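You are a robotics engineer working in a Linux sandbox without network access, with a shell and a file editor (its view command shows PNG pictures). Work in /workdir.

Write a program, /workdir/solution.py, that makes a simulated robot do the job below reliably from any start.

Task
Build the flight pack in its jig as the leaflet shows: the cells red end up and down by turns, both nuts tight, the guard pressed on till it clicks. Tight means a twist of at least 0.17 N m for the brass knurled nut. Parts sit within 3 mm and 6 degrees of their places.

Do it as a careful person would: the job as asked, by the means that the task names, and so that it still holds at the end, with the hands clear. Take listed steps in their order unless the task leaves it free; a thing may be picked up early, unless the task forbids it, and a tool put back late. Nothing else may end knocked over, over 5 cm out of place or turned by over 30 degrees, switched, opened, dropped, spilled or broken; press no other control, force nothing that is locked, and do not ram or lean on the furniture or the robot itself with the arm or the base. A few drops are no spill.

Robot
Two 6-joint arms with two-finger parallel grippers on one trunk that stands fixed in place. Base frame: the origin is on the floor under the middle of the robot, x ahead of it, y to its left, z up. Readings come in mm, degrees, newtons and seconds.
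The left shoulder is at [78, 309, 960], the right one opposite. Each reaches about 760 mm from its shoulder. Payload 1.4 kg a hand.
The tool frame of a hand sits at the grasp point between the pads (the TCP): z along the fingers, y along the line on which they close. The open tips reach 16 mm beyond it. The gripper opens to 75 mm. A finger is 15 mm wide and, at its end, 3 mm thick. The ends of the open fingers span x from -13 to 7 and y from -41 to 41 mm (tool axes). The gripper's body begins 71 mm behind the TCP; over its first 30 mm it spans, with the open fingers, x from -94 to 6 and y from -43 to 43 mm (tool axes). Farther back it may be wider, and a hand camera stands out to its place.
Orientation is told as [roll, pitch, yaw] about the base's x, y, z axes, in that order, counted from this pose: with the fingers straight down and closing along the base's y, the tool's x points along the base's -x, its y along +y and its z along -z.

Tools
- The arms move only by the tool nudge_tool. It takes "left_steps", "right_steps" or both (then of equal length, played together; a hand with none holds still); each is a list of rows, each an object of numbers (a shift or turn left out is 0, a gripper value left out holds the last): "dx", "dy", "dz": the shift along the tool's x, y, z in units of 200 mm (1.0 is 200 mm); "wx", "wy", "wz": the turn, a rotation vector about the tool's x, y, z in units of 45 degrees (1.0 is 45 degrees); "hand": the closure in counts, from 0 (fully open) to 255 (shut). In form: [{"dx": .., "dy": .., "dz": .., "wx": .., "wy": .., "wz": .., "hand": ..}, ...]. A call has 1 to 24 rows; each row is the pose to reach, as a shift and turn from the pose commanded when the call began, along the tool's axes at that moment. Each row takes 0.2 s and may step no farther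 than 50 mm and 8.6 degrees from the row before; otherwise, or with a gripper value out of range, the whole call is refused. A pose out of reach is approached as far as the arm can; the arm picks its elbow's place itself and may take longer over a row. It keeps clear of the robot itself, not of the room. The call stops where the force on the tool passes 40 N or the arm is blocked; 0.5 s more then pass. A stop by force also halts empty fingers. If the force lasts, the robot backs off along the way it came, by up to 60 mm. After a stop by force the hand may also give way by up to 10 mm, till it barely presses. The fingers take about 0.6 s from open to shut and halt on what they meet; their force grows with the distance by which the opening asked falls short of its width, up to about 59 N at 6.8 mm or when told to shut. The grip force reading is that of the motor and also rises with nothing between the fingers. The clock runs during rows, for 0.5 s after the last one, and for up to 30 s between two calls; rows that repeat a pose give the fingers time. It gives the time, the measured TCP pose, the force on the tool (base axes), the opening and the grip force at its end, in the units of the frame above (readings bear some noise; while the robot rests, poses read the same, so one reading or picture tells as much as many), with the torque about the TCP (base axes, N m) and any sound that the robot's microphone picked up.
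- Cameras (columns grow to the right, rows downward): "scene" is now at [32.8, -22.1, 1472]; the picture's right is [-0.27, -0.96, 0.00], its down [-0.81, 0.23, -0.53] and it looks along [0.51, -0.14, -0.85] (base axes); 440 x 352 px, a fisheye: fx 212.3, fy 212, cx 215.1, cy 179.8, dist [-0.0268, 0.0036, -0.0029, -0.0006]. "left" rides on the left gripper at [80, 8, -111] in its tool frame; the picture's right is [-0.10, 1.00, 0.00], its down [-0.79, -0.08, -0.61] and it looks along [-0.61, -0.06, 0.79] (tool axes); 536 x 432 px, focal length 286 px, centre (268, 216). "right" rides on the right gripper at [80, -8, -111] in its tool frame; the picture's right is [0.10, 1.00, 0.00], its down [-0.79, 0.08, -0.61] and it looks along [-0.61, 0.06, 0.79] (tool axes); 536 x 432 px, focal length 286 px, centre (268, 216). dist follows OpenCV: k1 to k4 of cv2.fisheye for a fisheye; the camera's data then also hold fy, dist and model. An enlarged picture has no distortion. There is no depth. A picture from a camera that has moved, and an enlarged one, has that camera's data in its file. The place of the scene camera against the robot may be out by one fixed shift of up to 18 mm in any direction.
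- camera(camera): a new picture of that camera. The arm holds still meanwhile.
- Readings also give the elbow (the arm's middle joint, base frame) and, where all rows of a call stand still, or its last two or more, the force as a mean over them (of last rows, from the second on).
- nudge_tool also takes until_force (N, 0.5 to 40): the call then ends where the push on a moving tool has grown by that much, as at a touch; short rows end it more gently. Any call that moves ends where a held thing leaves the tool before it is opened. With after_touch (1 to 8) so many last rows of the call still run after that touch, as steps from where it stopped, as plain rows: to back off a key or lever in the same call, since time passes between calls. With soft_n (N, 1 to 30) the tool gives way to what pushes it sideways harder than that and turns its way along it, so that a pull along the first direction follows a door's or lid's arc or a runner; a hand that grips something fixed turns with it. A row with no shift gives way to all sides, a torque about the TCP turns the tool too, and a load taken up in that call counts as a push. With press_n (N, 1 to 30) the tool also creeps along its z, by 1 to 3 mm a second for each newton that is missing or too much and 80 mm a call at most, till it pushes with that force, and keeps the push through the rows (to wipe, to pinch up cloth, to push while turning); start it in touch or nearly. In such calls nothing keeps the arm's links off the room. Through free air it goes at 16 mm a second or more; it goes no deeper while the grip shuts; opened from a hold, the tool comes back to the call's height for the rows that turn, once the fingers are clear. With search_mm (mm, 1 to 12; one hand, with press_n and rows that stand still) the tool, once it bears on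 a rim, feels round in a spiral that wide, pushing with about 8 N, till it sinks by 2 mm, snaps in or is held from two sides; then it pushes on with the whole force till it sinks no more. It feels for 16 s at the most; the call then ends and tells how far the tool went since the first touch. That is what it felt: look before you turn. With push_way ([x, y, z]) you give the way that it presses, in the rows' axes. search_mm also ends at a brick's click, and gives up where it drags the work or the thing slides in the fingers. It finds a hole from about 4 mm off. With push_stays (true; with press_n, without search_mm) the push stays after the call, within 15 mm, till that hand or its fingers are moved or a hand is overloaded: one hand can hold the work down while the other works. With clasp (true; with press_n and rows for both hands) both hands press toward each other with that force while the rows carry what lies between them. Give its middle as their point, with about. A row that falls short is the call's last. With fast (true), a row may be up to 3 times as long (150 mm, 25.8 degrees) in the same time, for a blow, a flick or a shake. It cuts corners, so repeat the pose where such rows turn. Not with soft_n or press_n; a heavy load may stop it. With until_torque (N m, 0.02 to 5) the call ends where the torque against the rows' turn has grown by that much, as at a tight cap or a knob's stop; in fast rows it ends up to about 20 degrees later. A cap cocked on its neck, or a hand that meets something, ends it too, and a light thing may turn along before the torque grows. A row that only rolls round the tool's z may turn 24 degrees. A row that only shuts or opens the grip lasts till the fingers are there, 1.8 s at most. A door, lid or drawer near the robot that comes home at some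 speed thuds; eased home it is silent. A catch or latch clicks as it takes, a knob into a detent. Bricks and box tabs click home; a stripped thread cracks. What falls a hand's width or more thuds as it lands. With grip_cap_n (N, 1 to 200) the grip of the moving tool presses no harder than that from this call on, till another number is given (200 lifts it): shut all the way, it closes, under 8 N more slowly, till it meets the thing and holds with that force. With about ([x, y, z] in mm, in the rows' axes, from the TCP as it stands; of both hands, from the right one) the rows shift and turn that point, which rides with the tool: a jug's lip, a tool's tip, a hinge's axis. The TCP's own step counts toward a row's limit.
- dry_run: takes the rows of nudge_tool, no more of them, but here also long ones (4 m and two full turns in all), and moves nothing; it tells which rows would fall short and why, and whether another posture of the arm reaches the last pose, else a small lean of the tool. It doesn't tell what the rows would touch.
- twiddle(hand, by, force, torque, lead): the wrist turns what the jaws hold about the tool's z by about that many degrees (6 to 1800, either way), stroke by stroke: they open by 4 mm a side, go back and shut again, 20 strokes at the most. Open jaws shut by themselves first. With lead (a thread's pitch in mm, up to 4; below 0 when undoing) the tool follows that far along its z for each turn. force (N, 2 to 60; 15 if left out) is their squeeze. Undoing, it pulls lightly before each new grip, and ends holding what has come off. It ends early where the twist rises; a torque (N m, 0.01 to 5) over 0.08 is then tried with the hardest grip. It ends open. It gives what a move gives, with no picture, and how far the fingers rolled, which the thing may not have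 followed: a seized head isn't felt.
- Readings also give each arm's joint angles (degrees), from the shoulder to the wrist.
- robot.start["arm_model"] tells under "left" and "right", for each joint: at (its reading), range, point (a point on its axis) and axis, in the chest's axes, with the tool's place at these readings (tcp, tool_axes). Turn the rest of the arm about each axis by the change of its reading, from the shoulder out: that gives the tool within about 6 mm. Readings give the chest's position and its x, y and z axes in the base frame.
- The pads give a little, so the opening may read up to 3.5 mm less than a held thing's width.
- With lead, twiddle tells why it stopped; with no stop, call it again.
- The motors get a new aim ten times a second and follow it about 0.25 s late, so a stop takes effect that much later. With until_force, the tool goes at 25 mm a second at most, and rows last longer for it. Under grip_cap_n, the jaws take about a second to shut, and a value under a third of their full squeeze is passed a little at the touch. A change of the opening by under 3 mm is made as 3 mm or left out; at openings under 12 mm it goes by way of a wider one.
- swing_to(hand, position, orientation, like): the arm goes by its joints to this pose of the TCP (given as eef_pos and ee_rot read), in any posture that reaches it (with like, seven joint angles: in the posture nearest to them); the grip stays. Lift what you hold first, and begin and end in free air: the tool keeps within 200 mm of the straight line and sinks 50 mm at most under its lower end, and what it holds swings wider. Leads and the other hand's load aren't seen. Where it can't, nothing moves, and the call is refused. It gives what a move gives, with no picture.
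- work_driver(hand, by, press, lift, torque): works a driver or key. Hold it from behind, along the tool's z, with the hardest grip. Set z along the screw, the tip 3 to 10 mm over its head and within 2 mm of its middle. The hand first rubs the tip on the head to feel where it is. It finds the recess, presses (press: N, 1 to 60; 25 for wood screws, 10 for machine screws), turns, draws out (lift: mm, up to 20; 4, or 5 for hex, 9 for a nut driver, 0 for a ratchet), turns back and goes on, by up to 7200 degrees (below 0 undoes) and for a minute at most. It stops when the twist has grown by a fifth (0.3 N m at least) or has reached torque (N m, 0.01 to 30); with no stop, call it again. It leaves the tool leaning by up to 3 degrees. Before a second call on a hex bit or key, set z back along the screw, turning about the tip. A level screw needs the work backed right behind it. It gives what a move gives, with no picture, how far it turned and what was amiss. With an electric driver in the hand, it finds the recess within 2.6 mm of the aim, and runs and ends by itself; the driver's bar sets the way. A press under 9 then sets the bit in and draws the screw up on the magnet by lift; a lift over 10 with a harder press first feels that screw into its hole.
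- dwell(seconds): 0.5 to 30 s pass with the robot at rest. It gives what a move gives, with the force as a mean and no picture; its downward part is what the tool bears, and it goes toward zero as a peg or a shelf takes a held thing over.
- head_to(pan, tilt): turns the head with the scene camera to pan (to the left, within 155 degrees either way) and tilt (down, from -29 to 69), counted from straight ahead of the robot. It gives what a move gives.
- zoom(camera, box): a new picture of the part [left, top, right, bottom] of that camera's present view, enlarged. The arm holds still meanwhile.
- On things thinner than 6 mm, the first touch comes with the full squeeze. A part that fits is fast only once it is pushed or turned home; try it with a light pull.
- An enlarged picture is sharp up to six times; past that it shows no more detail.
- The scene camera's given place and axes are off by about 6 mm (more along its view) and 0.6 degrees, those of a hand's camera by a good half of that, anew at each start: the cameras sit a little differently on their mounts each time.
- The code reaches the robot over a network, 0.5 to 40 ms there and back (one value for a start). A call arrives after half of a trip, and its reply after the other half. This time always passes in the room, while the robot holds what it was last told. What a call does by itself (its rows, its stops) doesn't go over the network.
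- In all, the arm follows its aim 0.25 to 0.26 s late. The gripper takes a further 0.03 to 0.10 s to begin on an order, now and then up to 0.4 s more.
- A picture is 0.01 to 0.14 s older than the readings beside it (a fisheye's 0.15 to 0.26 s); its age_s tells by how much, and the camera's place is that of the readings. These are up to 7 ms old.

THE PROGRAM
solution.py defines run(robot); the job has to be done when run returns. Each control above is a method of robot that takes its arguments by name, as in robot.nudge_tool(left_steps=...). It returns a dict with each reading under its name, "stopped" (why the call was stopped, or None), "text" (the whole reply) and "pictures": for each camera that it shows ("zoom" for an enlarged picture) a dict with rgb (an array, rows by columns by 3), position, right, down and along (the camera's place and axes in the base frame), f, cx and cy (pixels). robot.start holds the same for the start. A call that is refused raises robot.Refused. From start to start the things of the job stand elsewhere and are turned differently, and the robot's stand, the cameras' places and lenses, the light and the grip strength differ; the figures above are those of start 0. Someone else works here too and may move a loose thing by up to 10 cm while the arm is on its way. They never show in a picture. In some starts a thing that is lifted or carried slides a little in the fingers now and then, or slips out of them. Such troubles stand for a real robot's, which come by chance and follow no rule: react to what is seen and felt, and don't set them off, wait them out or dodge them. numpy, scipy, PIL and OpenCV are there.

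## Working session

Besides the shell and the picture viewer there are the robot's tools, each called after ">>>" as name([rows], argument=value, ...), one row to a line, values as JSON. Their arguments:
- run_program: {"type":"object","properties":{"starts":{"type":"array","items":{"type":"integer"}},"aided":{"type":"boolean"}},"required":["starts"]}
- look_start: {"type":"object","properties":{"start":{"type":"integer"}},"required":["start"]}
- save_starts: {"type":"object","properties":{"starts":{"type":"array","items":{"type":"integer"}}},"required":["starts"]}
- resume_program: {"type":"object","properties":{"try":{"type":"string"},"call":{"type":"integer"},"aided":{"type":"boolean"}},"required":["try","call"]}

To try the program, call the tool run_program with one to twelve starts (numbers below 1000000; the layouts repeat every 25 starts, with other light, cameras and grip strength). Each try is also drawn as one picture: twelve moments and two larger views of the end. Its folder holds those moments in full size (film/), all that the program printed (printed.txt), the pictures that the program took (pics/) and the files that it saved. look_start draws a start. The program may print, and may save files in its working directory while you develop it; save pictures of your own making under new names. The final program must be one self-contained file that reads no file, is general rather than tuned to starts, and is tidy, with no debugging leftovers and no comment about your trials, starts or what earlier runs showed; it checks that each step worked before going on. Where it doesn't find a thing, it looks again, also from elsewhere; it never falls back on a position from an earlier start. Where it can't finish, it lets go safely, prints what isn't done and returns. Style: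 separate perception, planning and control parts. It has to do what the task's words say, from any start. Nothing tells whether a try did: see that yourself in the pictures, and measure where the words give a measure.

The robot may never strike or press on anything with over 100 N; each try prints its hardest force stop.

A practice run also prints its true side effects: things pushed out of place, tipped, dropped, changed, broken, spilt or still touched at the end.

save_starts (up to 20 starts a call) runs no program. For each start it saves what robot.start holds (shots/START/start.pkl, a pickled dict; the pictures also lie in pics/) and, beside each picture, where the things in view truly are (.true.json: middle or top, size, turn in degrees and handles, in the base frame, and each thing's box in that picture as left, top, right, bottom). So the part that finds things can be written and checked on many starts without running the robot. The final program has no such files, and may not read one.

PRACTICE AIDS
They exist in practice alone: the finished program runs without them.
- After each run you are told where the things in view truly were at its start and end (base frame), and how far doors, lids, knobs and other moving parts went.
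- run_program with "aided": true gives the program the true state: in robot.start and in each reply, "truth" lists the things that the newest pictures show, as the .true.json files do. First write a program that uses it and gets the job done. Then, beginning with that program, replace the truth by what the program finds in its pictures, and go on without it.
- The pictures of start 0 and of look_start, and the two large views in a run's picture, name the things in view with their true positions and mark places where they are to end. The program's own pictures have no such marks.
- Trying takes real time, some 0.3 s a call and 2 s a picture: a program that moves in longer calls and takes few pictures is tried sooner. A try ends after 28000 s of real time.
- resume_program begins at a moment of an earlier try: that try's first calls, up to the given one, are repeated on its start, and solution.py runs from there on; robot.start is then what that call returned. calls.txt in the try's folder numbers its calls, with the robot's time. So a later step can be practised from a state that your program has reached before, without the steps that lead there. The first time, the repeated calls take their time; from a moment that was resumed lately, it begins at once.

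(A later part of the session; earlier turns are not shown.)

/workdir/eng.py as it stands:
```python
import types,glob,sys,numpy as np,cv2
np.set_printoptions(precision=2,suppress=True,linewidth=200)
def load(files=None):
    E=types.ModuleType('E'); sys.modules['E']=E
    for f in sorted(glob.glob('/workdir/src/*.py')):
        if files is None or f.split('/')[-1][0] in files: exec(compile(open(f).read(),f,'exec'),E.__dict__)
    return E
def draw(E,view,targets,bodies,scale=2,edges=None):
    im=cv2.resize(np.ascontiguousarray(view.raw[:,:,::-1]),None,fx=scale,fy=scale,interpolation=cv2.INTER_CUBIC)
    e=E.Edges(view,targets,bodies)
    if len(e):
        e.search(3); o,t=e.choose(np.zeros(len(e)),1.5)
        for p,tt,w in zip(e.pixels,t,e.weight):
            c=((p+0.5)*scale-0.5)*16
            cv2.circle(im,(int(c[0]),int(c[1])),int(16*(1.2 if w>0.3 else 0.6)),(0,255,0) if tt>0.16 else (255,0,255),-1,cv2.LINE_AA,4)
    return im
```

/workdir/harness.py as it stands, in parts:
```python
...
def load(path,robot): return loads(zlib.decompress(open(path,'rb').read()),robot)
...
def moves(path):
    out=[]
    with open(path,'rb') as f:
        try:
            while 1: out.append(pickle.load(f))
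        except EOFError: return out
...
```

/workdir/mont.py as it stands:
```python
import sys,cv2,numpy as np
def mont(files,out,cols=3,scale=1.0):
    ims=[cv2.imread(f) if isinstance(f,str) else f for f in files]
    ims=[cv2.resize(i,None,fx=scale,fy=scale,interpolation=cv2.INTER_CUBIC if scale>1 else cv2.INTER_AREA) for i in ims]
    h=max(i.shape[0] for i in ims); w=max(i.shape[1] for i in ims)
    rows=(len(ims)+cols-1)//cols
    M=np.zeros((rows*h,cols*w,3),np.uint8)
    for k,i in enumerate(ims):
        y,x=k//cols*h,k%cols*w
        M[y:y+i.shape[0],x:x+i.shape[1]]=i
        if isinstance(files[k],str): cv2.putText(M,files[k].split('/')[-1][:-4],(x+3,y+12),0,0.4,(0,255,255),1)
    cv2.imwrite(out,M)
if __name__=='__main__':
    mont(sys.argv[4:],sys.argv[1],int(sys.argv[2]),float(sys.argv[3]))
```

View /tmp/pol.png

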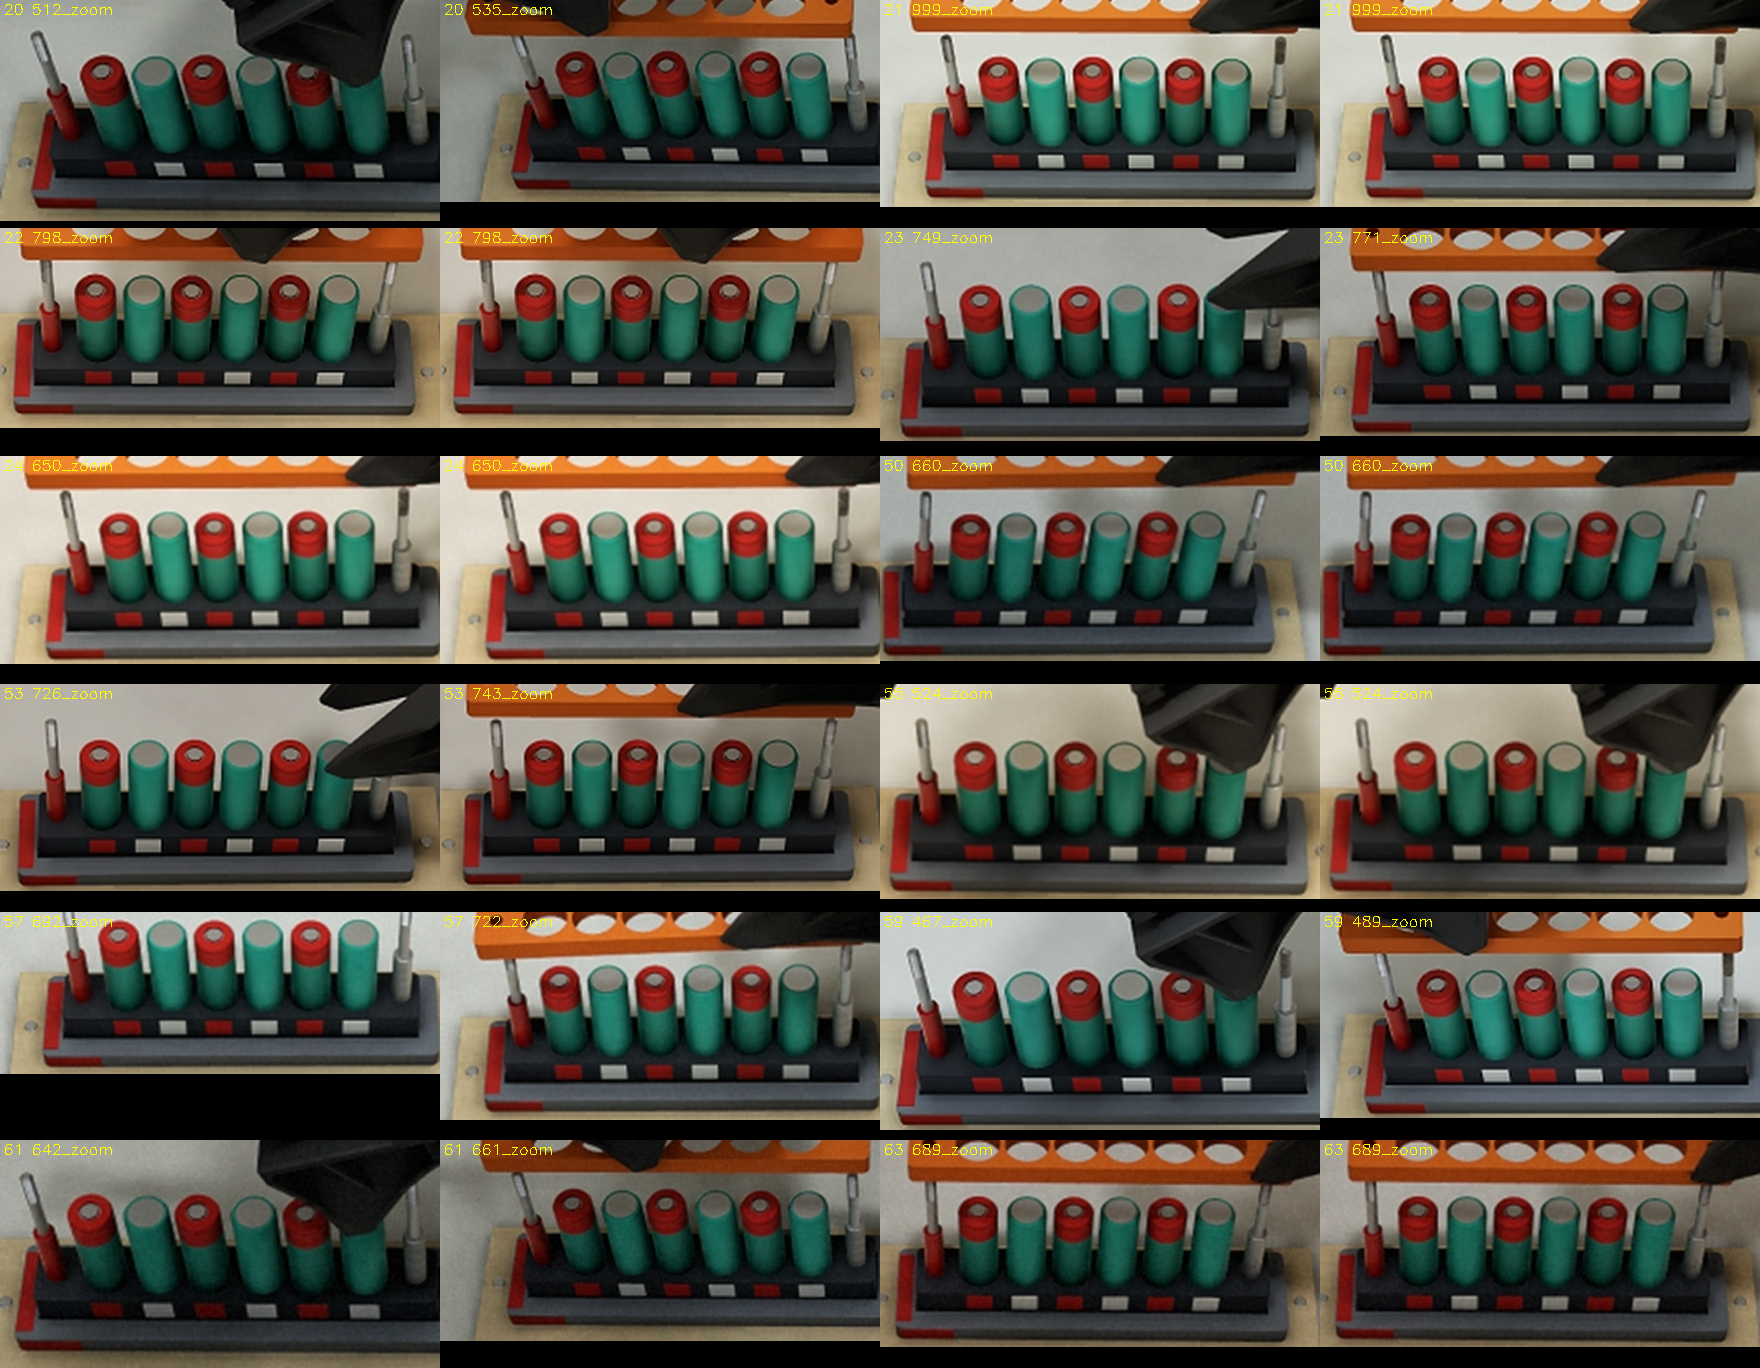

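```bash
cd /workdir; grep -n "NUT_TWIST\|NUT_SQUEEZE" solution.py; sed -n 2055,2122p solution.py; ls runs/045_start26; grep -n -i "wind\|stall\|twist" runs/045_start26/trace.txt | tail -30 | cut -c1-260; cat stub.py; cat harness.py | head -150
```

```text
2295:    NUT_SQUEEZE, NUT_TWIST = 30.0, 0.27
2525:            stroke.arm.grip(0, self.NUT_SQUEEZE)
2539:                       rest=False, until_torque=self.NUT_TWIST)
        self.park_posture = self.kin.exact(pose((170, 458 * sign, 985), rot(UP * sign * 52 * DEG) @ FINGERS_DOWN))

    def reading(self, name):
        return self.reply[f'{self.side}_{name}']

    def take_readings(self, reply):
        self.reply = reply
        axes = Rotation.from_euler('xyz', self.reading('ee_rot'), degrees=True).as_matrix() @ FINGERS_DOWN
        angles = np.array(self.reading('joint angles'))[MOVING_JOINTS] * DEG
        self.q = self.kin.fused(angles, pose(self.reading('eef_pos'), axes))
        self.read = self.kin.forward(self.q)
        self.opening = self.reading('width')
        self.clicks += bool(re.search('heard.*(snap|click)', reply['text']))
        self.tool.local = displaced(self.read, self.error_at(self.q))
        for sign, jaw in self.jaws.items():
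            jaw.local = pose((0, sign * self.opening / 2, 0))

    def error_at(self, q):
        return self.errors.predict(q)[0]

    def true_tool(self, q):
        return displaced(self.kin.forward(q), self.error_at(q))

    def posture_for(self, tool):
        """The joint readings at which the tool truly has that pose."""
        q = self.q if np.abs(self.kin.solve(tool)[0] - self.q).max() < 0.2 else self.kin.solve(tool)[0]
        for _ in range(3):
            q = self.kin.exact(displaced(tool, -self.error_at(q)))
        return q

    def nudge(self, rows, **options):
        self.parked = False
        self.shut = rows[-1]['hand'] == closure(0) if 'hand' in rows[-1] else self.shut
        self.take_readings(self.robot.nudge_tool(**{f'{self.side}_steps': rows}, **options))
        stop = self.reply['stopped'] or ('the arm fell short' if 'out of reach' in self.reply['text'] else None)
        if stop:
            self.command, self.adrift = self.read, True
            raise Slip(stop) if 'left the tool' in stop else Stall(stop) if 'torque' in stop else Trouble(stop)

    def send(self, postures, opening=None, **options):
        """Commands these joint angles, one row each."""
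        aims = [self.kin.forward(q) for q in postures]
        poses = []
        for before, after in zip([self.command] + aims, aims):
            twist = twist_between(before, after)
            count = int(max(np.linalg.norm(twist[:3]) / 48, np.linalg.norm(twist[3:]) / (8.2 * DEG))) + 1
            poses += [blend(before, after, (k + 1) / count) for k in range(count)]
        for first in range(0, len(poses), 24):
            rows = []
            for aim in poses[first:first + 24]:
                values = twist_between(self.command, aim) / np.repeat([200, 45 * DEG], 3)
                rows.append(dict(zip(('dx', 'dy', 'dz', 'wx', 'wy', 'wz'), map(float, values))))
                if opening is not None:
                    rows[-1]['hand'] = closure(opening)
            self.nudge(rows, **options)
            self.command = aim

    def anchor(self):
        """Makes the present pose the commanded one where a stop has left that unsure."""
        if self.adrift:
            self.command, self.adrift = self.read, False
            angles = Rotation.from_matrix(self.read[:3, :3] @ FINGERS_DOWN).as_euler('xyz', degrees=True)
            with suppress(self.robot.Refused):
                self.take_readings(self.robot.swing_to(hand=self.side, position=self.read[:3, 3].tolist(),
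                                                       orientation=angles.tolist(), like=self.reading('joint angles')))

    def wait(self, seconds):
        self.take_readings(self.robot.dwell(seconds=seconds))
calls.txt
ck_0029.pkl
ck_0082.pkl
ck_0155.pkl
ck_0214.pkl
ck_0264.pkl
ck_0332.pkl
ck_0398.pkl
ck_0435.pkl
ck_0508.pkl
ck_0545.pkl
ck_0594.pkl
ck_0635.pkl
ck_0782.pkl
ck_1033.pkl
film
film.png
moves.pkl
o0033.jpg
o0035.jpg
o0037.jpg
o0040.jpg
o0044.jpg
o0048.jpg
o0052.jpg
o0056.jpg
o0060.jpg
o0064.jpg
o0068.jpg
o0072.jpg
o0076.jpg
o0082.jpg
o0086.jpg
o0093.jpg
o0098.jpg
o0102.jpg
o0106.jpg
o0114.jpg
o0118.jpg
o0122.jpg
o0126.jpg
o0130.jpg
o0134.jpg
o0138.jpg
o0144.jpg
o0149.jpg
o0155.jpg
o0162.jpg
o0167.jpg
o0170.jpg
o0174.jpg
o0179.jpg
o0189.jpg
o0193.jpg
o0197.jpg
o0203.jpg
o0208.jpg
o0214.jpg
o0221.jpg
o0224.jpg
o0228.jpg
o0232.jpg
o0237.jpg
o0245.jpg
o0249.jpg
o0253.jpg
o0258.jpg
o0264.jpg
o0271.jpg
o0274.jpg
o0277.jpg
o0281.jpg
o0286.jpg
o0294.jpg
o0298.jpg
o0302.jpg
o0306.jpg
o0310.jpg
o0314.jpg
o0318.jpg
o0326.jpg
o0332.jpg
o0339.jpg
o0344.jpg
o0349.jpg
o0353.jpg
o0357.jpg
o0362.jpg
o0371.jpg
o0375.jpg
o0379.jpg
o0383.jpg
o0387.jpg
o0392.jpg
o0398.jpg
o0405.jpg
o0409.jpg
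o0412.jpg
o0416.jpg
o0420.jpg
o0425.jpg
o0435.jpg
o0444.jpg
o0449.jpg
o0452.jpg
o0456.jpg
o0460.jpg
o0468.jpg
o0472.jpg
o0476.jpg
o0480.jpg
o0484.jpg
o0488.jpg
o0492.jpg
o0496.jpg
o0502.jpg
o0508.jpg
o0513.jpg
o0516.jpg
o0518.jpg
o0521.jpg
o0525.jpg
o0528.jpg
o0531.jpg
o0534.jpg
o0540.jpg
o0545.jpg
o0550.jpg
o0557.jpg
o0561.jpg
o0565.jpg
o0569.jpg
o0572.jpg
o0575.jpg
o0578.jpg
o0581.jpg
o0584.jpg
o0589.jpg
o0594.jpg
o0601.jpg
o0605.jpg
o0608.jpg
o0611.jpg
o0614.jpg
o0617.jpg
o0620.jpg
o0623.jpg
o0626.jpg
o0630.jpg
o0635.jpg
o0644.jpg
o0648.jpg
o0651.jpg
o0655.jpg
o0660.jpg
o0664.jpg
o0668.jpg
o0672.jpg
o0676.jpg
o0680.jpg
o0686.jpg
o0690.jpg
o0694.jpg
o0705.jpg
o0726.jpg
o0745.jpg
o0764.jpg
o0782.jpg
o0791.jpg
o0797.jpg
o0801.jpg
o0805.jpg
o0810.jpg
o0814.jpg
o0818.jpg
o0822.jpg
o0826.jpg
o0832.jpg
o0836.jpg
o0841.jpg
o0853.jpg
o0872.jpg
o0893.jpg
o0913.jpg
o0934.jpg
o0941.jpg
o0945.jpg
o0950.jpg
o0960.jpg
o0979.jpg
o1001.jpg
o1008.jpg
o1012.jpg
o1016.jpg
o1026.jpg
o1033.jpg
o1042.jpg
o1049.jpg
o1052.jpg
o1056.jpg
o1061.jpg
o1065.jpg
o1069.jpg
o1073.jpg
o1077.jpg
o1081.jpg
o1085.jpg
o1094.jpg
pics
printed.txt
revi0641.pkl
revi0788.pkl
revi1039.pkl
solution.py
stock0017.pkl
trace.txt
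294:wind [740-748 t924] 119/119 NoneType h 2.56 back [0.4 -0.8 2.6] T[526, 4, 836] y152 t0
295:wind [748-753 t938] 119/119 NoneType h 2.29 back [0.2 -0.4 -1.3] T[526, 4, 836] y33 t0
296:wind [753-758 t951] 119/119 NoneType h 2.03 back [-0.4 -0.4 3.9] T[526, 5, 836] y-74 t0
298:wind [758-767 t967] 119/119 NoneType h 1.76 back [1.4 -0.1 4.8] T[526, 5, 835] y166 t0
299:wind [767-773 t983] 119/119 NoneType h 1.49 back [0.5 -0.4 -0.7] T[526, 5, 835] y48 t0
300:wind [773-778 t997] 119/119 NoneType h 1.23 back [0.5 -0.4 -0.3] T[526, 5, 835] y-71 t0
326:wind [841-846 t1086] 169/170 NoneType h 3.96 back [-2.7 -0.6 1.4] T[525, -146, 837] y114 t0
328:wind [846-856 t1106] 169/170 NoneType h 3.62 back [0.9 1.1 4.6] T[525, -145, 837] y-57 t0
329:wind [856-862 t1124] 169/170 NoneType h 3.24 back [-0.6 -0.7 -0.8] T[525, -145, 837] y134 t0
330:wind [862-867 t1140] 169/170 NoneType h 2.86 back [-1.8 -0.5 -0.3] T[525, -145, 836] y-34 t0
332:wind [867-875 t1157] 169/170 NoneType h 2.57 back [-3.8 -1.2 -3.5] T[525, -145, 836] y157 t0
333:wind [875-881 t1175] 169/170 NoneType h 2.19 back [-2.7 -0.7 -2.6] T[525, -145, 836] y-14 t0
334:wind [881-887 t1192] 169/170 NoneType h 1.82 back [-0.8 -0.6 -2.7] T[525, -145, 835] y177 t0
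336:wind [887-896 t1209] 169/170 NoneType h 1.39 back [-2.8 -0.1 -1.7] T[525, -145, 835] y8 t0
337:wind [896-902 t1227] 169/170 NoneType h 1.01 back [-2.1 -1.4 -1.8] T[525, -145, 834] y-160 t0
338:wind [902-908 t1244] 169/170 NoneType h 0.64 back [-1.6 -0.7 -2.3] T[526, -145, 834] y23 t0
340:wind [908-916 t1261] 169/170 NoneType h 0.18 back [-2.0 -0.5 -1.4] T[525, -145, 834] y-148 t0
341:wind [916-921 t1277] 169/170 NoneType h -0.19 back [-1.9 -0.8 -2.4] T[525, -145, 833] y43 t0
343:wind [921-927 t1292] 88/170 Stall h -0.39 back [-2.6 -0.6 -4.6] T[525, -145, 833] y-30 t0
346:wind [927-937 t1304] 10/170 Stall h -0.45 back [-0.1 0.7 -0.3] T[525, -145, 833] y-40 t0
351:wind [950-955 t1331] 118/119 NoneType h 0.36 back [-0.2 -0.1 1.2] T[526, 5, 835] y177 t0
353:wind [955-963 t1345] 118/119 NoneType h 0.38 back [-0.0 0.4 1.6] T[526, 5, 834] y57 t0
354:wind [963-968 t1359] 118/119 NoneType h 0.12 back [-0.8 0.2 0.4] T[526, 5, 834] y-47 t0
355:wind [968-973 t1373] 118/119 NoneType h -0.15 back [-0.8 0.1 -3.1] T[526, 5, 834] y-166 t0
357:wind [973-982 t1389] 118/119 NoneType h -0.13 back [2.0 1.3 4.1] T[526, 5, 834] y88 t0
358:wind [982-989 t1408] 118/119 NoneType h -0.39 back [2.0 -0.3 4.1] T[526, 5, 833] y-29 t0
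360:wind [989-995 t1420] 28/119 Stall h -0.45 back [2.3 1.5 3.9] T[526, 4, 833] y-42 t0
363:wind [995-1004 t1431] 27/119 Stall h -0.49 back [0.0 -0.1 0.9] T[525, 4, 833] y-42 t0
369:wind [1016-1021 t1451] 11/170 Stall h -0.20 back [-0.1 0.4 -1.0] T[525, -146, 833] y-40 t0
372:wind [1021-1029 t1459] 9/170 Stall h -0.37 back [-1.4 0.1 -5.0] T[525, -146, 833] y-40 t0
import sys; sys.path.insert(0,'/workdir')
from harness import *
def run(robot): go(robot,troubles=8,real=4600)
import sys,time,pickle,copyreg,io,zlib,traceback,numpy as np,cv2
sys.path.insert(0,'/workdir')
import eng
from mont import mont
T0=time.time(); E=eng.load(); D=np.repeat([1,E.DEG],3)
np.set_printoptions(precision=1,suppress=True,linewidth=250,floatmode='fixed',sign='-')
LOG=None
def log(*a):
    global LOG
    if LOG is None: LOG=open('trace.txt','w')
    print(*[' '.join(str(x).split()).replace('[ ','[') for x in a],file=LOG,flush=True)
NM=dict(cell='lithium cell',shell='cell shell',spacer='orange spacer frame',board='green contact board',cover='blue pack cover',nut='brass knurled nut',guard='red connector guard',jig='jig')
class Robot:
    def __init__(s,robot,base=0): s.r=robot; s.n=base; s.start=robot.start; s.Refused=robot.Refused; s.last=robot.start; s.truth=robot.start.get('truth'); s.keep=None; s.t=robot.start.get('time_s',0); s.hist=[]
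    def __getattr__(s,n):
        def f(**k):
            r=getattr(s.r,n)(**k); s.n+=1; s.t=r.get('time_s',s.t)
            if r.get('stopped') or 'heard' in r.get('text',''): log('!!',s.n,n,str(r.get('stopped'))[:110],[l for l in r['text'].split('\n') if 'heard' in l],r.get('left_width'),r.get('right_width'))
            if r.get('truth'): s.truth=r['truth']
            if n not in('camera','zoom'):
                with open('moves.pkl','ab') as f: pickle.dump((s.n,n,k,{a:b for a,b in r.items() if a not in('pictures','truth')},s.__dict__.pop('note',None)),f)
            if s.keep is not None: s.keep.append(r)
            return r
        return f
class P(pickle.Pickler):
    def persistent_id(s,o):
        if isinstance(o,Robot): return ('robot',)
        for k,v in E.SHAPES.items():
            if o is v: return ('shape',k)
        for k,v in enumerate(E.SLOTS):
            if o is v: return ('slot',k)
class U(pickle.Unpickler):
    def persistent_load(s,p): return s.robot if p[0]=='robot' else E.SHAPES[p[1]] if p[0]=='shape' else E.SLOTS[p[1]]
def dumps(obj):
    f=io.BytesIO(); P(f).dump(obj); return f.getvalue()
def loads(b,robot):
    u=U(io.BytesIO(b)); u.robot=robot; return u.load()
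def save(robot,obj): open(f'ck_{robot.n:04d}.pkl','wb').write(zlib.compress(dumps(obj),1))
def load(path,robot): return loads(zlib.decompress(open(path,'rb').read()),robot)
def show(fit,name,scale=1):
    ims=[eng.draw(E,v,fit.targets,fit.bodies,scale) for v in fit.views]; mont(ims,name+'.jpg',len(ims))
def tw(a,b): return E.displacement(a,b)/D
class Replay:
    Refused=KeyError
    def __init__(s,replies): s.replies=list(replies)
    def __getattr__(s,n): return lambda **k: s.replies.pop(0)
def reload(path):
    blob,replies,truth=pickle.loads(zlib.decompress(open(path,'rb').read()))
    return loads(blob,Replay(replies))+(truth,)
def brief(b): return '%s%s y%d t%d'%(b.name,b.centre.round().astype(int).tolist(),E.yaw_of(b.world)/E.DEG,E.tilt_of(b.world)/E.DEG)
def true_of(robot,b):
    c=[t for t in robot.truth or [] if t['name']==NM.get(b.name)]
    if not c: return ''
    t=min(c,key=lambda t:np.linalg.norm(t['centre']-b.centre)); return 'T%s y%d t%d'%([int(v) for v in t['centre']],t['yaw'],t['tilt'])
def desc(t):
    f=lambda T,o:'(l%d y%d rm%d op%d)'%(np.degrees(np.arcsin(-T[2,0])),np.degrees(np.arctan2(-T[0,1],T[1,1])),np.degrees(t.arm.kin.solve(T)[1]),o)
    if isinstance(t,E.Pull): return 'PULL %s %.1f %s %s ang %d'%(t.arm.side[0],t.cost,f(t.tools()[0],0),t.contact,round(t.angle/E.DEG))
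    return '%s %s %.1f %s %s x%d'%('->' if t.slot else 'VIA %s'%(t.place[:2,3].round(),),t.arm.side[0],t.cost,f(t.source.place@t.hold,t.take_opening-t.width),f(t.place@t.hold,t.leave_opening-t.width),E.apply(t.hold,E.TIP)[0])
def trace(robot,pics=True):
    note_commands(robot)
    def wrap(cls,name,after=None,dump=None,before=None):
        old=getattr(cls,name)
        def f(self,*a,**k):
            n=robot.n; ctx=before(self,*a,**k) if before else None
            if dump: blob=dumps((self,a,k)); outer=robot.keep; robot.keep=[]
            r=err=None
            try: r=old(self,*a,**k)
            except Exception as e: err=e; raise
            finally:
                if dump:
                    if err or dump(self,r,*a,**k): open('%s%04d.pkl'%(name[:4],robot.n),'wb').write(zlib.compress(pickle.dumps((blob,robot.keep,robot.truth)),1))
                    robot.keep=None if outer is None else outer+robot.keep
                if err: log(f'{name} [{n}-{robot.n}] RAISED',repr(err)[:100])
            if after: log(f'{name} [{n}-{robot.n} t{robot.t:.0f}]',*(after(self,r,ctx,*a,**k) if before else after(self,r,*a,**k)))
            return r
        setattr(cls,name,f)
    def obs(self,fit,ctx,arm,part,*a,**k):
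        if pics: show(fit,'o%04d'%robot.n)
        marks=[(*fit.support(b),b.name) for b in fit.targets[1:]]; marks=[m for m in marks if m[1]>40]
        return (part.name,'sup %.2f/%d'%fit.support(part),'tool',tw(ctx[0],arm.tool.world),'part',E.twist_between(ctx[1],part.local)/D,'worst %.2f/%d %s'%min(marks) if marks else '')
    wrap(E.Tracker,'observe',obs,lambda self,fit,arm,part,*a,**k:fit.support(part)[0]<0.5,lambda self,arm,part,*a,**k:(arm.tool.world,part.local))
    tot=lambda fit:'%.2f/%d'%(lambda s:(s[0]@s[1]/s[1].sum(),s[1].sum()))(np.array([fit.support(b) for b in fit.targets]).T)
    wrap(E.Tracker,'place_camera',lambda self,fit,ctx,arm:(tot(fit),E.twist_between(ctx,arm.camera.local)/D),before=lambda self,arm:arm.camera.local)
    wrap(E.Tracker,'place_hand',lambda self,fit,arm:(tot(fit),tw(arm.read,arm.tool.world)),lambda *a:False)
    wrap(E.Tracker,'locate',lambda self,r,arm,part:(brief(part),true_of(robot,part)))
    wrap(E.Scene,'take_stock',lambda self,r,*a:(len(self.bodies),[brief(b) for b in self.loose() if b.name!='cell' or not b.lies_on(self.rack)],'\nTRUTH',[(t['name'].split()[-1],[int(v) for v in t['centre']],int(t['yaw']),int(t['tilt'])) for t in robot.truth or []]))
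    wrap(E.Job,'regroup',None,None)
    old_stock=E.Scene.take_stock
    sm=lambda self,r,arm,seat,*a,**k:(r if r is not None else '',seat.miss(seat.part.world)/D,'F',np.array(arm.reading('contact_force')))
    for n in('bring','swing','lower','engage','slide_home','press_till_click'): wrap(E.Hands,n,sm)
    wrap(E.Hands,'align',lambda self,r,arm,seat,*a,**k:(seat.landing(arm)[0],'h %.1f'%(seat.height-seat.entry)))
    wrap(E.Hands,'grasp',lambda self,r,plan:(plan.part.name,'w',plan.arm.opening,'miss',E.twist_between(plan.hold,E.inverse(plan.part.local))/D))
    for n in('rock','put_down','pull','back_off','look_round'): wrap(E.Hands,n,lambda *a:())
    wrap(E.Hands,'wind',lambda self,r,st,watch:('%d/%d'%(r[0]/E.DEG,st.span/E.DEG),type(r[1]).__name__,'h %.2f'%(st.nut.home[2,3]-E.COVER_TOP),'back',tw(st.tool(0),st.arm.tool.world)[:3],true_of(robot,st.nut)))
    wrap(E.Hands,'screw',lambda self,r,nut,**k:('%d'%(r/E.DEG),'h %.2f'%(nut.home[2,3]-E.COVER_TOP)))
    wrap(E.Planner,'next_move',lambda self,r,slot:(brief(r.part),desc(r),'real %d'%(time.time()-T0)))
    old_fill,old_regroup=E.Job.fill,E.Job.regroup
    def fill(self,slot): save(robot,self); log('== fill',slot.name,E.SLOTS.index(slot),'ck',robot.n); return old_fill(self,slot)
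    E.Job.fill=fill
    old_over=E.Scene.overview
    def stock(self,chart,slot=None):
        blob=dumps((self,chart.views,slot)); outer=robot.keep; robot.keep=[]
        try: return old_stock(self,chart,slot)
        finally: open('stock%04d.pkl'%robot.n,'wb').write(zlib.compress(pickle.dumps((blob,robot.keep,robot.truth)),1)); robot.keep=outer
    E.Scene.take_stock=stock
class Abort(BaseException): pass
def inject(drops):
    """Opens the fingers part way along chosen carries: drops = {name: [fraction or None for each carry]}."""
    old_travel,old_nudge=E.Arm.travel,E.Arm.nudge; left=[None]
    def travel(self,route,opening=None):
        todo=drops.get(self.held.name) if self.held is not None else None
        f=todo.pop(0) if todo else None
        left[0]=None if f is None else int(f*(E.row_marks(np.array([self.q,*route]))[-1]+4))
        try: return old_travel(self,route,opening)
        finally: left[0]=None
    def nudge(self,rows,**k):
        if left[0] is not None:
            if left[0]<len(rows):
                n=left[0]; left[0]=None; rows=[dict(r) for r in rows[:n+2]]
                for r in rows[n:]: r['hand']=E.closure(self.opening+14)
                old_nudge(self,rows,**k); self.grip(0); self.command,self.adrift=self.read,True
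                log('## DROP',self.held.name,'from',self.held.centre); raise E.Slip('dropped on purpose')
            left[0]-=len(rows)
        return old_nudge(self,rows,**k)
    E.Arm.travel,E.Arm.nudge=travel,nudge
def start_number(robot):
    import glob
    for p in glob.glob('/workdir/shots/*/start.pkl'):
        s=pickle.load(open(p,'rb'))
        if np.abs(np.array(s['left_eef_pos'])-robot.start['left_eef_pos']).max()<3 and np.abs(np.array(s['right_eef_pos'])-robot.start['right_eef_pos']).max()<3: return int(p.split('/')[-2])
def go(robot,ck=None,stop_at=None,pics=True,troubles=5,real=4500,drops=None):
    """Runs the job, or the rest of it from a checkpoint, with a trace."""
    base=int(ck[-8:-4]) if ck else 0
    robot=Robot(robot,base); trace(robot,pics)
    if drops: inject(drops)
    J=load(ck,robot) if ck else E.Job(robot)
    if ck: J.prepare=lambda:None
    old=E.Job.insist
    def insist(self,slot,step):
        if slot is stop_at: raise E.Trouble('end of the test')
        if ck and slot in self.filled and step.__name__=='fill': return self.filled[slot]
        return old(self,slot,step)
    E.Job.insist=insist
    seen=[]
    def say(*a):
        print(*a); log('## PRINT',*a); seen.append(a)
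        if len(seen)>troubles and not fin: raise Abort
    fin=[]; E.print=say
    old_nudge=E.Arm.nudge
    def nudge(self,rows,**k):
```

```bash
cd /workdir; for d in runs/045_*; do echo "== $d"; grep "^wind" $d/trace.txt | grep -v NoneType | awk '{print $4,$5,"h",$7,$(NF-4),$(NF-3),$(NF-2),$(NF-1)}'; done; python3 - <<'E'
import pickle,glob,numpy as np
for d in sorted(glob.glob('/workdir/runs/045_*')):
    f=open(d+'/moves.pkl','rb'); out=[]
    while True:
        try: n,name,k,r,note=pickle.load(f)
        except EOFError: break
        if 'until_torque' in k and r.get('stopped'):
            s='left' if 'left_steps' in k else 'right'
            out.append('%.2f'%r[s+'_ft_torque'][2]); last=r['stopped']
    print(d[-7:],out,last)
E
```

```text
== runs/045_start26
88/170 Stall h -0.39 T[525, -145, 833] y-30
10/170 Stall h -0.45 T[525, -145, 833] y-40
28/119 Stall h -0.45 T[526, 4, 833] y-42
27/119 Stall h -0.49 T[525, 4, 833] y-42
11/170 Stall h -0.20 T[525, -146, 833] y-40
9/170 Stall h -0.37 T[525, -146, 833] y-40
== runs/045_start27
18/124 Stall h -0.45 T[561, -40, 833] y-38
24/124 Stall h -0.51 T[561, -40, 833] y-44
104/129 Slip h -0.46 T[561, 111, 833] y125
42/129 Stall h -0.55 T[561, 111, 833] y115
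9/129 Stall h -0.44 T[561, 111, 833] y105
26/124 Stall h -0.24 T[561, -39, 833] y-45
26/124 Stall h -0.28 T[561, -39, 833] y-45
== runs/045_start29
42/149 Stall h -1.15 T[525, 67, 833] y-150
9/149 Stall h -1.17 T[525, 67, 833] y-159
38/170 Stall h -0.77 T[525, 216, 833] y-84
26/170 Stall h -0.83 T[526, 216, 833] y-86
3/144 Stall h -0.38 T[525, 66, 833] y-159
6/144 Stall h -0.12 T[525, 66, 833] y-159
== runs/045_start31
77/139 Stall h -0.70 T[525, -75, 833] y-3
43/139 Stall h -0.31 T[525, -75, 833] y-13
10/139 Stall h -0.34 T[525, -75, 833] y-15
113/139 Stall h -0.60 T[526, 75, 833] y43
31/139 Stall h -0.67 T[525, 76, 833] y35
4/139 Stall h -0.11 T[525, -75, 833] y-15
4/139 Stall h 0.05 T[525, -76, 833] y-15
== runs/045_start35
96/124 Stall h -0.44 T[561, -39, 833] y-118
13/124 Stall h -0.47 T[561, -39, 833] y-124
123/129 Slip h -0.61 T[561, 111, 833] y-120
16/129 Stall h -0.65 T[561, 111, 833] y-128
15/124 Stall h -0.15 T[561, -40, 833] y-124
18/124 Stall h -0.23 T[561, -40, 833] y-124
== runs/045_start39
64/134 Stall h -0.35 T[561, -111, 833] y5
23/134 Stall h -0.43 T[561, -111, 833] y0
112/114 Stall h -0.38 T[562, 40, 833] y165
37/114 Stall h -0.46 T[561, 40, 833] y153
56/114 Slip h -0.49 T[560, 40, 833] y152
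4/114 Stall h -0.51 T[560, 40, 833] y148
25/134 Stall h -0.47 T[561, -110, 833] y0
24/134 Stall h -0.56 T[561, -110, 833] y1
== runs/045_start44
Slip('stopped in h 1 pose is now the
69/139 Stall h -0.69 T[525, -75, 833] y-132
33/139 Stall h -0.26 T[525, -75, 833] y-139
100/159 Stall h -0.50 T[526, 75, 833] y118
10/159 Stall h -0.53 T[526, 75, 833] y118
39/139 Stall h -0.13 T[526, -75, 833] y-139
38/139 Stall h -0.16 T[526, -75, 833] y-140
40/139 Stall h -0.25 T[526, -75, 833] y-140
38/139 Stall h -0.33 T[525, -75, 833] y-140
38/139 Stall h -0.08 T[525, -75, 833] y-140
40/139 Stall h -0.18 T[525, -75, 833] y-140
40/139 Stall h -0.27 T[526, -75, 833] y-141
41/139 Stall h -0.05 T[525, -75, 833] y-141
39/139 Stall h -0.14 T[525, -75, 833] y-141
40/139 Stall h -0.23 T[525, -75, 833] y-141
45/139 Stall h -0.54 T[526, -75, 833] y-141
41/139 Stall h -0.64 T[525, -75, 833] y-141
38/139 Stall h -0.72 T[525, -75, 833] y-141
6/139 Stall h -0.23 T[526, -75, 833] y-141
6/159 Stall h -0.66 T[525, 75, 833] y119
6/159 Stall h -0.46 T[525, 75, 833] y119
== runs/045_start68
66/144 Stall h -0.51 T[561, -110, 833] y-35
31/144 Stall h -0.34 T[561, -110, 833] y-47
122/124 Stall h 0.02 T[561, 40, 833] y118
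35/124 Stall h -0.06 T[561, 40, 833] y111
43/124 Stall h -0.16 T[560, 40, 833] y104
2/124 Stall h -0.18 T[561, 40, 833] y104
33/144 Stall h -0.39 T[561, -110, 833] y-47
36/144 Stall h -0.60 T[561, -110, 833] y-47
34/144 Stall h -0.67 T[561, -110, 833] y-47
2/124 Stall h -0.18 T[560, 40, 833] y102
3/124 Stall h -0.17 T[561, 40, 833] y102
start26 ['0.04', '-0.03', '0.06', '0.03', '0.06', '-0.04'] stopped in row 5 (right hand): the torque grew by the amount asked; the commanded pose is now the measured one
start27 ['-0.05', '-0.13', '0.00', '-0.17', '-0.06', '-0.04', '-0.01'] stopped in row 5 (right hand): the torque grew by the amount asked; the commanded pose is now the measured one
start29 ['-0.02', '-0.13', '-0.14', '-0.08', '-0.13', '-0.09'] stopped in row 3 (left hand): the torque grew by the amount asked; the commanded pose is now the measured one
start31 ['-0.07', '-0.09', '-0.04', '-0.21', '-0.31', '-0.02', '0.02'] stopped in row 3 (right hand): the torque grew by the amount asked; the commanded pose is now the measured one
start35 ['0.03', '-0.12', '-0.02', '-0.21', '-0.08', '-0.07'] stopped in row 6 (right hand): the torque grew by the amount asked; the commanded pose is now the measured one
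start39 ['0.04', '-0.05', '-0.08', '-0.13', '0.06', '-0.10', '-0.04', '-0.14'] stopped in row 5 (right hand): the torque grew by the amount asked; the commanded pose is now the measured one
start44 ['-0.04', '-0.14', '-0.02', '0.13', '-0.02', '-0.01', '-0.06', '-0.01', '-0.04', '-0.08', '-0.05', '-0.07', '-0.01', '-0.02', '-0.03', '-0.02', '-0.13', '-0.15', '-0.06', '-0.12'] stopped in row 4 (left hand): the torque grew by the amount asked; the commanded pose is now the measured one
start68 ['0.01', '-0.09', '-0.06', '-0.19', '-0.21', '0.00', '0.01', '-0.03', '0.00', '-0.08', '-0.01'] stopped in row 3 (left hand): the torque grew by the amount asked; the commanded pose is now the measured one
```

```bash
cd /workdir; awk '$1>1150' runs/046_start63/calls.txt | awk '{printf "%s:%s:%s ", $1,$2,substr($4,1,4)} END{print ""}' | fold -w 220
```

```text
1151:1435.1:nudg 1152:1437.1:nudg 1153:1441.7:nudg 1154:1442.6:nudg 1155:1448.0:nudg 1156:1450.1:nudg 1157:1451.8:nudg 1158:1456.5:nudg 1159:1457.8:nudg 1160:1463.2:nudg 1161:1465.3:nudg 1162:1467.0:nudg 1163:1471.6:nudg
 1164:1471.7:came 1165:1471.7:zoom 1166:1471.9:zoom 1167:1473.5:nudg 1168:1478.9:nudg 1169:1481.0:nudg 1170:1482.8:nudg 1171:1487.5:nudg 1172:1488.8:nudg 1173:1494.2:nudg 1174:1496.3:nudg 1175:1498.0:nudg 1176:1502.6:nud
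g 1177:1504.0:nudg 1178:1509.3:nudg 1179:1511.5:nudg 1180:1513.8:nudg 1181:1515.5:nudg 1182:1520.2:nudg 1183:1520.2:came 1184:1520.2:zoom 1185:1520.5:zoom 1186:1522.1:nudg 1187:1527.5:nudg 1188:1529.7:nudg 1189:1531.4:nu
dg 1190:1536.1:nudg 1191:1537.4:nudg 1192:1542.8:nudg 1193:1544.9:nudg 1194:1547.4:nudg 1195:1549.0:nudg 1196:1550.7:nudg 1197:1555.3:nudg 1198:1556.6:nudg 1199:1562.0:nudg 1200:1564.2:nudg 1201:1565.9:nudg 1202:1570.5:n
udg 1203:1570.5:came 1204:1570.5:zoom 1205:1570.8:zoom 1206:1572.4:nudg 1207:1577.8:nudg 1208:1579.9:nudg 1209:1582.0:nudg 1210:1586.6:nudg 1211:1587.9:nudg 1212:1593.3:nudg 1213:1595.5:nudg 1214:1597.2:nudg 1215:1601.8:
nudg 1216:1603.1:nudg 1217:1608.5:nudg 1218:1610.6:nudg 1219:1612.3:nudg 1220:1615.8:nudg 1221:1615.8:came 1222:1615.9:zoom 1223:1616.2:zoom 1224:1617.5:nudg 1225:1618.2:swin 1226:1622.4:nudg 1227:1624.1:nudg 1228:1627.0
:nudg 1229:1628.0:nudg 1230:1628.7:swin 1231:1633.1:nudg 1232:1634.8:nudg 1233:1636.3:nudg 1234:1637.2:nudg 1235:1638.0:swin 1236:1641.3:nudg 1237:1644.1:nudg 1238:1644.1:came 1239:1644.1:zoom 1240:1644.5:zoom 1241:1650.
7:nudg 1242:1652.4:nudg 1243:1658.1:nudg 1244:1661.0:nudg 1245:1661.0:came 1246:1661.1:zoom 1247:1661.3:zoom 1248:1664.5:nudg 1249:1666.0:nudg 1250:1666.0:came 1251:1666.0:zoom 1252:1666.2:zoom 1253:1668.2:nudg 1254:1673
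.8:nudg 1255:1674.8:nudg 1256:1680.2:nudg 1257:1682.1:nudg 1258:1683.8:nudg 1259:1689.0:nudg 1260:1689.0:came 1261:1689.0:zoom 1262:1689.3:zoom 1263:1690.6:nudg 1264:1696.0:nudg 1265:1697.9:nudg 1266:1699.6:nudg 1267:170
5.6:nudg 1268:1706.6:nudg 1269:1712.0:nudg 1270:1713.9:nudg 1271:1715.7:nudg 1272:1718.8:nudg 1273:1719.9:nudg 1274:1720.7:swin 1275:1725.0:nudg 1276:1726.8:nudg 1277:1730.2:nudg 1278:1730.2:came 1279:1730.2:zoom 1280:17
30.6:zoom 1281:1731.9:nudg 1282:1732.7:swin 1283:1737.0:nudg 1284:1738.7:nudg 1285:1740.2:nudg 1286:1741.1:nudg 1287:1741.9:swin 1288:1745.4:nudg 1289:1748.1:nudg 1290:1748.1:came 1291:1748.2:zoom 1292:1748.4:zoom 1293:1
754.7:nudg 1294:1757.8:nudg 1295:1763.5:nudg 1296:1765.3:nudg 1297:1765.3:came 1298:1765.3:zoom 1299:1765.6:zoom 1300:1768.7:nudg 1301:1770.2:nudg 1302:1771.8:nudg 1303:1773.3:nudg 1304:1774.9:nudg 1305:1774.9:came 1306:
1774.9:zoom 1307:1775.2:zoom 1308:1777.4:nudg 1309:1779.0:nudg 1310:1779.9:nudg 1311:1780.7:swin 1312:1784.3:nudg 1313:1786.0:nudg 1314:1787.6:nudg 1315:1787.7:came 1316:1787.7:zoom 1317:1788.0:zoom 1318:1789.2:nudg 1319
:1790.0:swin 1320:1793.3:nudg 1321:1796.1:nudg 1322:1796.1:came 1323:1796.1:zoom 1324:1796.4:zoom 1325:1802.2:nudg 1326:1803.9:nudg 1327:1809.3:nudg 1328:1810.5:nudg 1329:1810.5:came 1330:1810.5:zoom 1331:1814.6:came 133
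2:1814.6:zoom 1333:1814.7:zoom 1334:1817.3:nudg 1335:1818.8:nudg 1336:1818.8:came 1337:1818.9:zoom 1338:1821.2:nudg 1339:1822.8:nudg 1340:1822.8:came 1341:1822.8:zoom 1342:1823.8:nudg 1343:1826.7:nudg 1344:1826.8:came 13
45:1826.8:zoom 1346:1833.5:nudg 1347:1835.9:nudg 1348:1835.9:came 1349:1835.9:zoom 1350:1836.2:zoom 1351:1838.8:nudg 1352:1838.8:came 1353:1838.8:zoom 1354:1839.1:zoom 1355:1841.3:nudg 1356:1841.3:came 1357:1841.3:zoom 1
358:1841.6:zoom 1359:1843.4:nudg 1360:1843.4:came 1361:1843.4:zoom 1362:1843.7:zoom 1363:1846.5:nudg 1364:1846.5:came 1365:1846.5:zoom 1366:1846.8:zoom 1367:1850.5:nudg 1368:1850.5:came 1369:1850.5:zoom 1370:1850.8:zoom 
1371:1853.0:nudg 1372:1855.5:nudg 1373:1856.5:dwel 1374:1857.4:nudg 1375:1858.3:nudg 1376:1861.5:nudg 1377:1861.5:came 1378:1861.5:zoom 1379:1861.8:zoom 1380:1863.6:dwel 1381:1866.5:nudg 1382:1867.4:swin 1383:1872.7:nudg
 1384:1875.9:nudg 1385:1875.9:zoom 
```

```bash
cd /workdir; python3 - <<'E'
import glob
for d in sorted(glob.glob('runs/046_*')):
    L=[l.split() for l in open(d+'/calls.txt')]
    sw=[(int(l[0]),float(l[1])) for l in L if l[3]=='swing_to']
    groups=[]
    for n,t in sw:
        if groups and t-groups[-1][-1][1]<22: groups[-1].append((n,t))
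        else: groups.append([(n,t)])
    print(d[-7:],'end',L[-1][1],[(len(g),round(g[0][1])) for g in groups])
E
python3 - <<'E'
import glob,sys
sys.path.insert(0,'/workdir')
from mont import mont
fs=sorted(glob.glob('/workdir/runs/046_start63/pics/*.png'),key=lambda f:int(f.split('/')[-1].split('_')[0]))
sel=[f for f in fs if 1300<=int(f.split('/')[-1].split('_')[0])<=1395]
print([f.split('/')[-1] for f in sel])
E
```

```text
start20 end 1610.4 [(2, 1351), (6, 1476)]
start21 end 2353.8 [(1, 96), (2, 2026), (2, 2203), (2, 2250), (1, 2346)]
start22 end 1856.5 [(1, 81), (2, 1563), (1, 1604), (2, 1718), (2, 1767)]
start23 end 2134.1 [(2, 1816), (5, 1956), (2, 2036), (1, 2126)]
start24 end 1892.5 [(4, 1577), (2, 1739), (2, 1796)]
start50 end 1680.0 [(3, 1445), (4, 1566)]
start53 end 1957.0 [(4, 1627), (2, 1758), (2, 1808), (1, 1949)]
start55 end 1582.6 [(2, 1276), (2, 1414), (2, 1464)]
start57 end 1921.4 [(1, 740), (1, 1012), (2, 1638), (2, 1772), (2, 1820)]
start59 end 1635.8 [(2, 1374), (2, 1496), (2, 1539)]
start61 end 1616.5 [(1, 138), (1, 582), (2, 1408), (4, 1509)]
start63 end 1875.9 [(3, 1618), (3, 1721), (2, 1781), (1, 1867)]
['1302_right.png', '1303_zoom.png', '1304_zoom.png', '1309_left.png', '1310_zoom.png', '1311_zoom.png', '1314_left.png', '1315_zoom.png', '1316_zoom.png', '1325_left.png', '1326_zoom.png', '1327_zoom.png', '1343_left.png', '1344_zoom.png', '1345_zoom.png', '1355_left.png', '1356_zoom.png', '1357_zoom.png', '1362_right.png', '1363_zoom.png', '1364_zoom.png', '1370_right.png', '1371_zoom.png', '1372_zoom.png', '1381_right.png', '1382_zoom.png', '1383_zoom.png', '1388_right.png', '1389_zoom.png', '1390_zoom.png', '1395_left.png']
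```

```bash
cd /workdir; P=runs/046_start63/pics; python3 mont.py /tmp/n63.png 3 1.0 $P/1355_left.png $P/1357_zoom.png $P/1356_zoom.png $P/1388_right.png $P/1390_zoom.png $P/1389_zoom.png $P/1443_left.png $P/1426_left.png $P/1452_zoom.png
```

```text
(no output)
```

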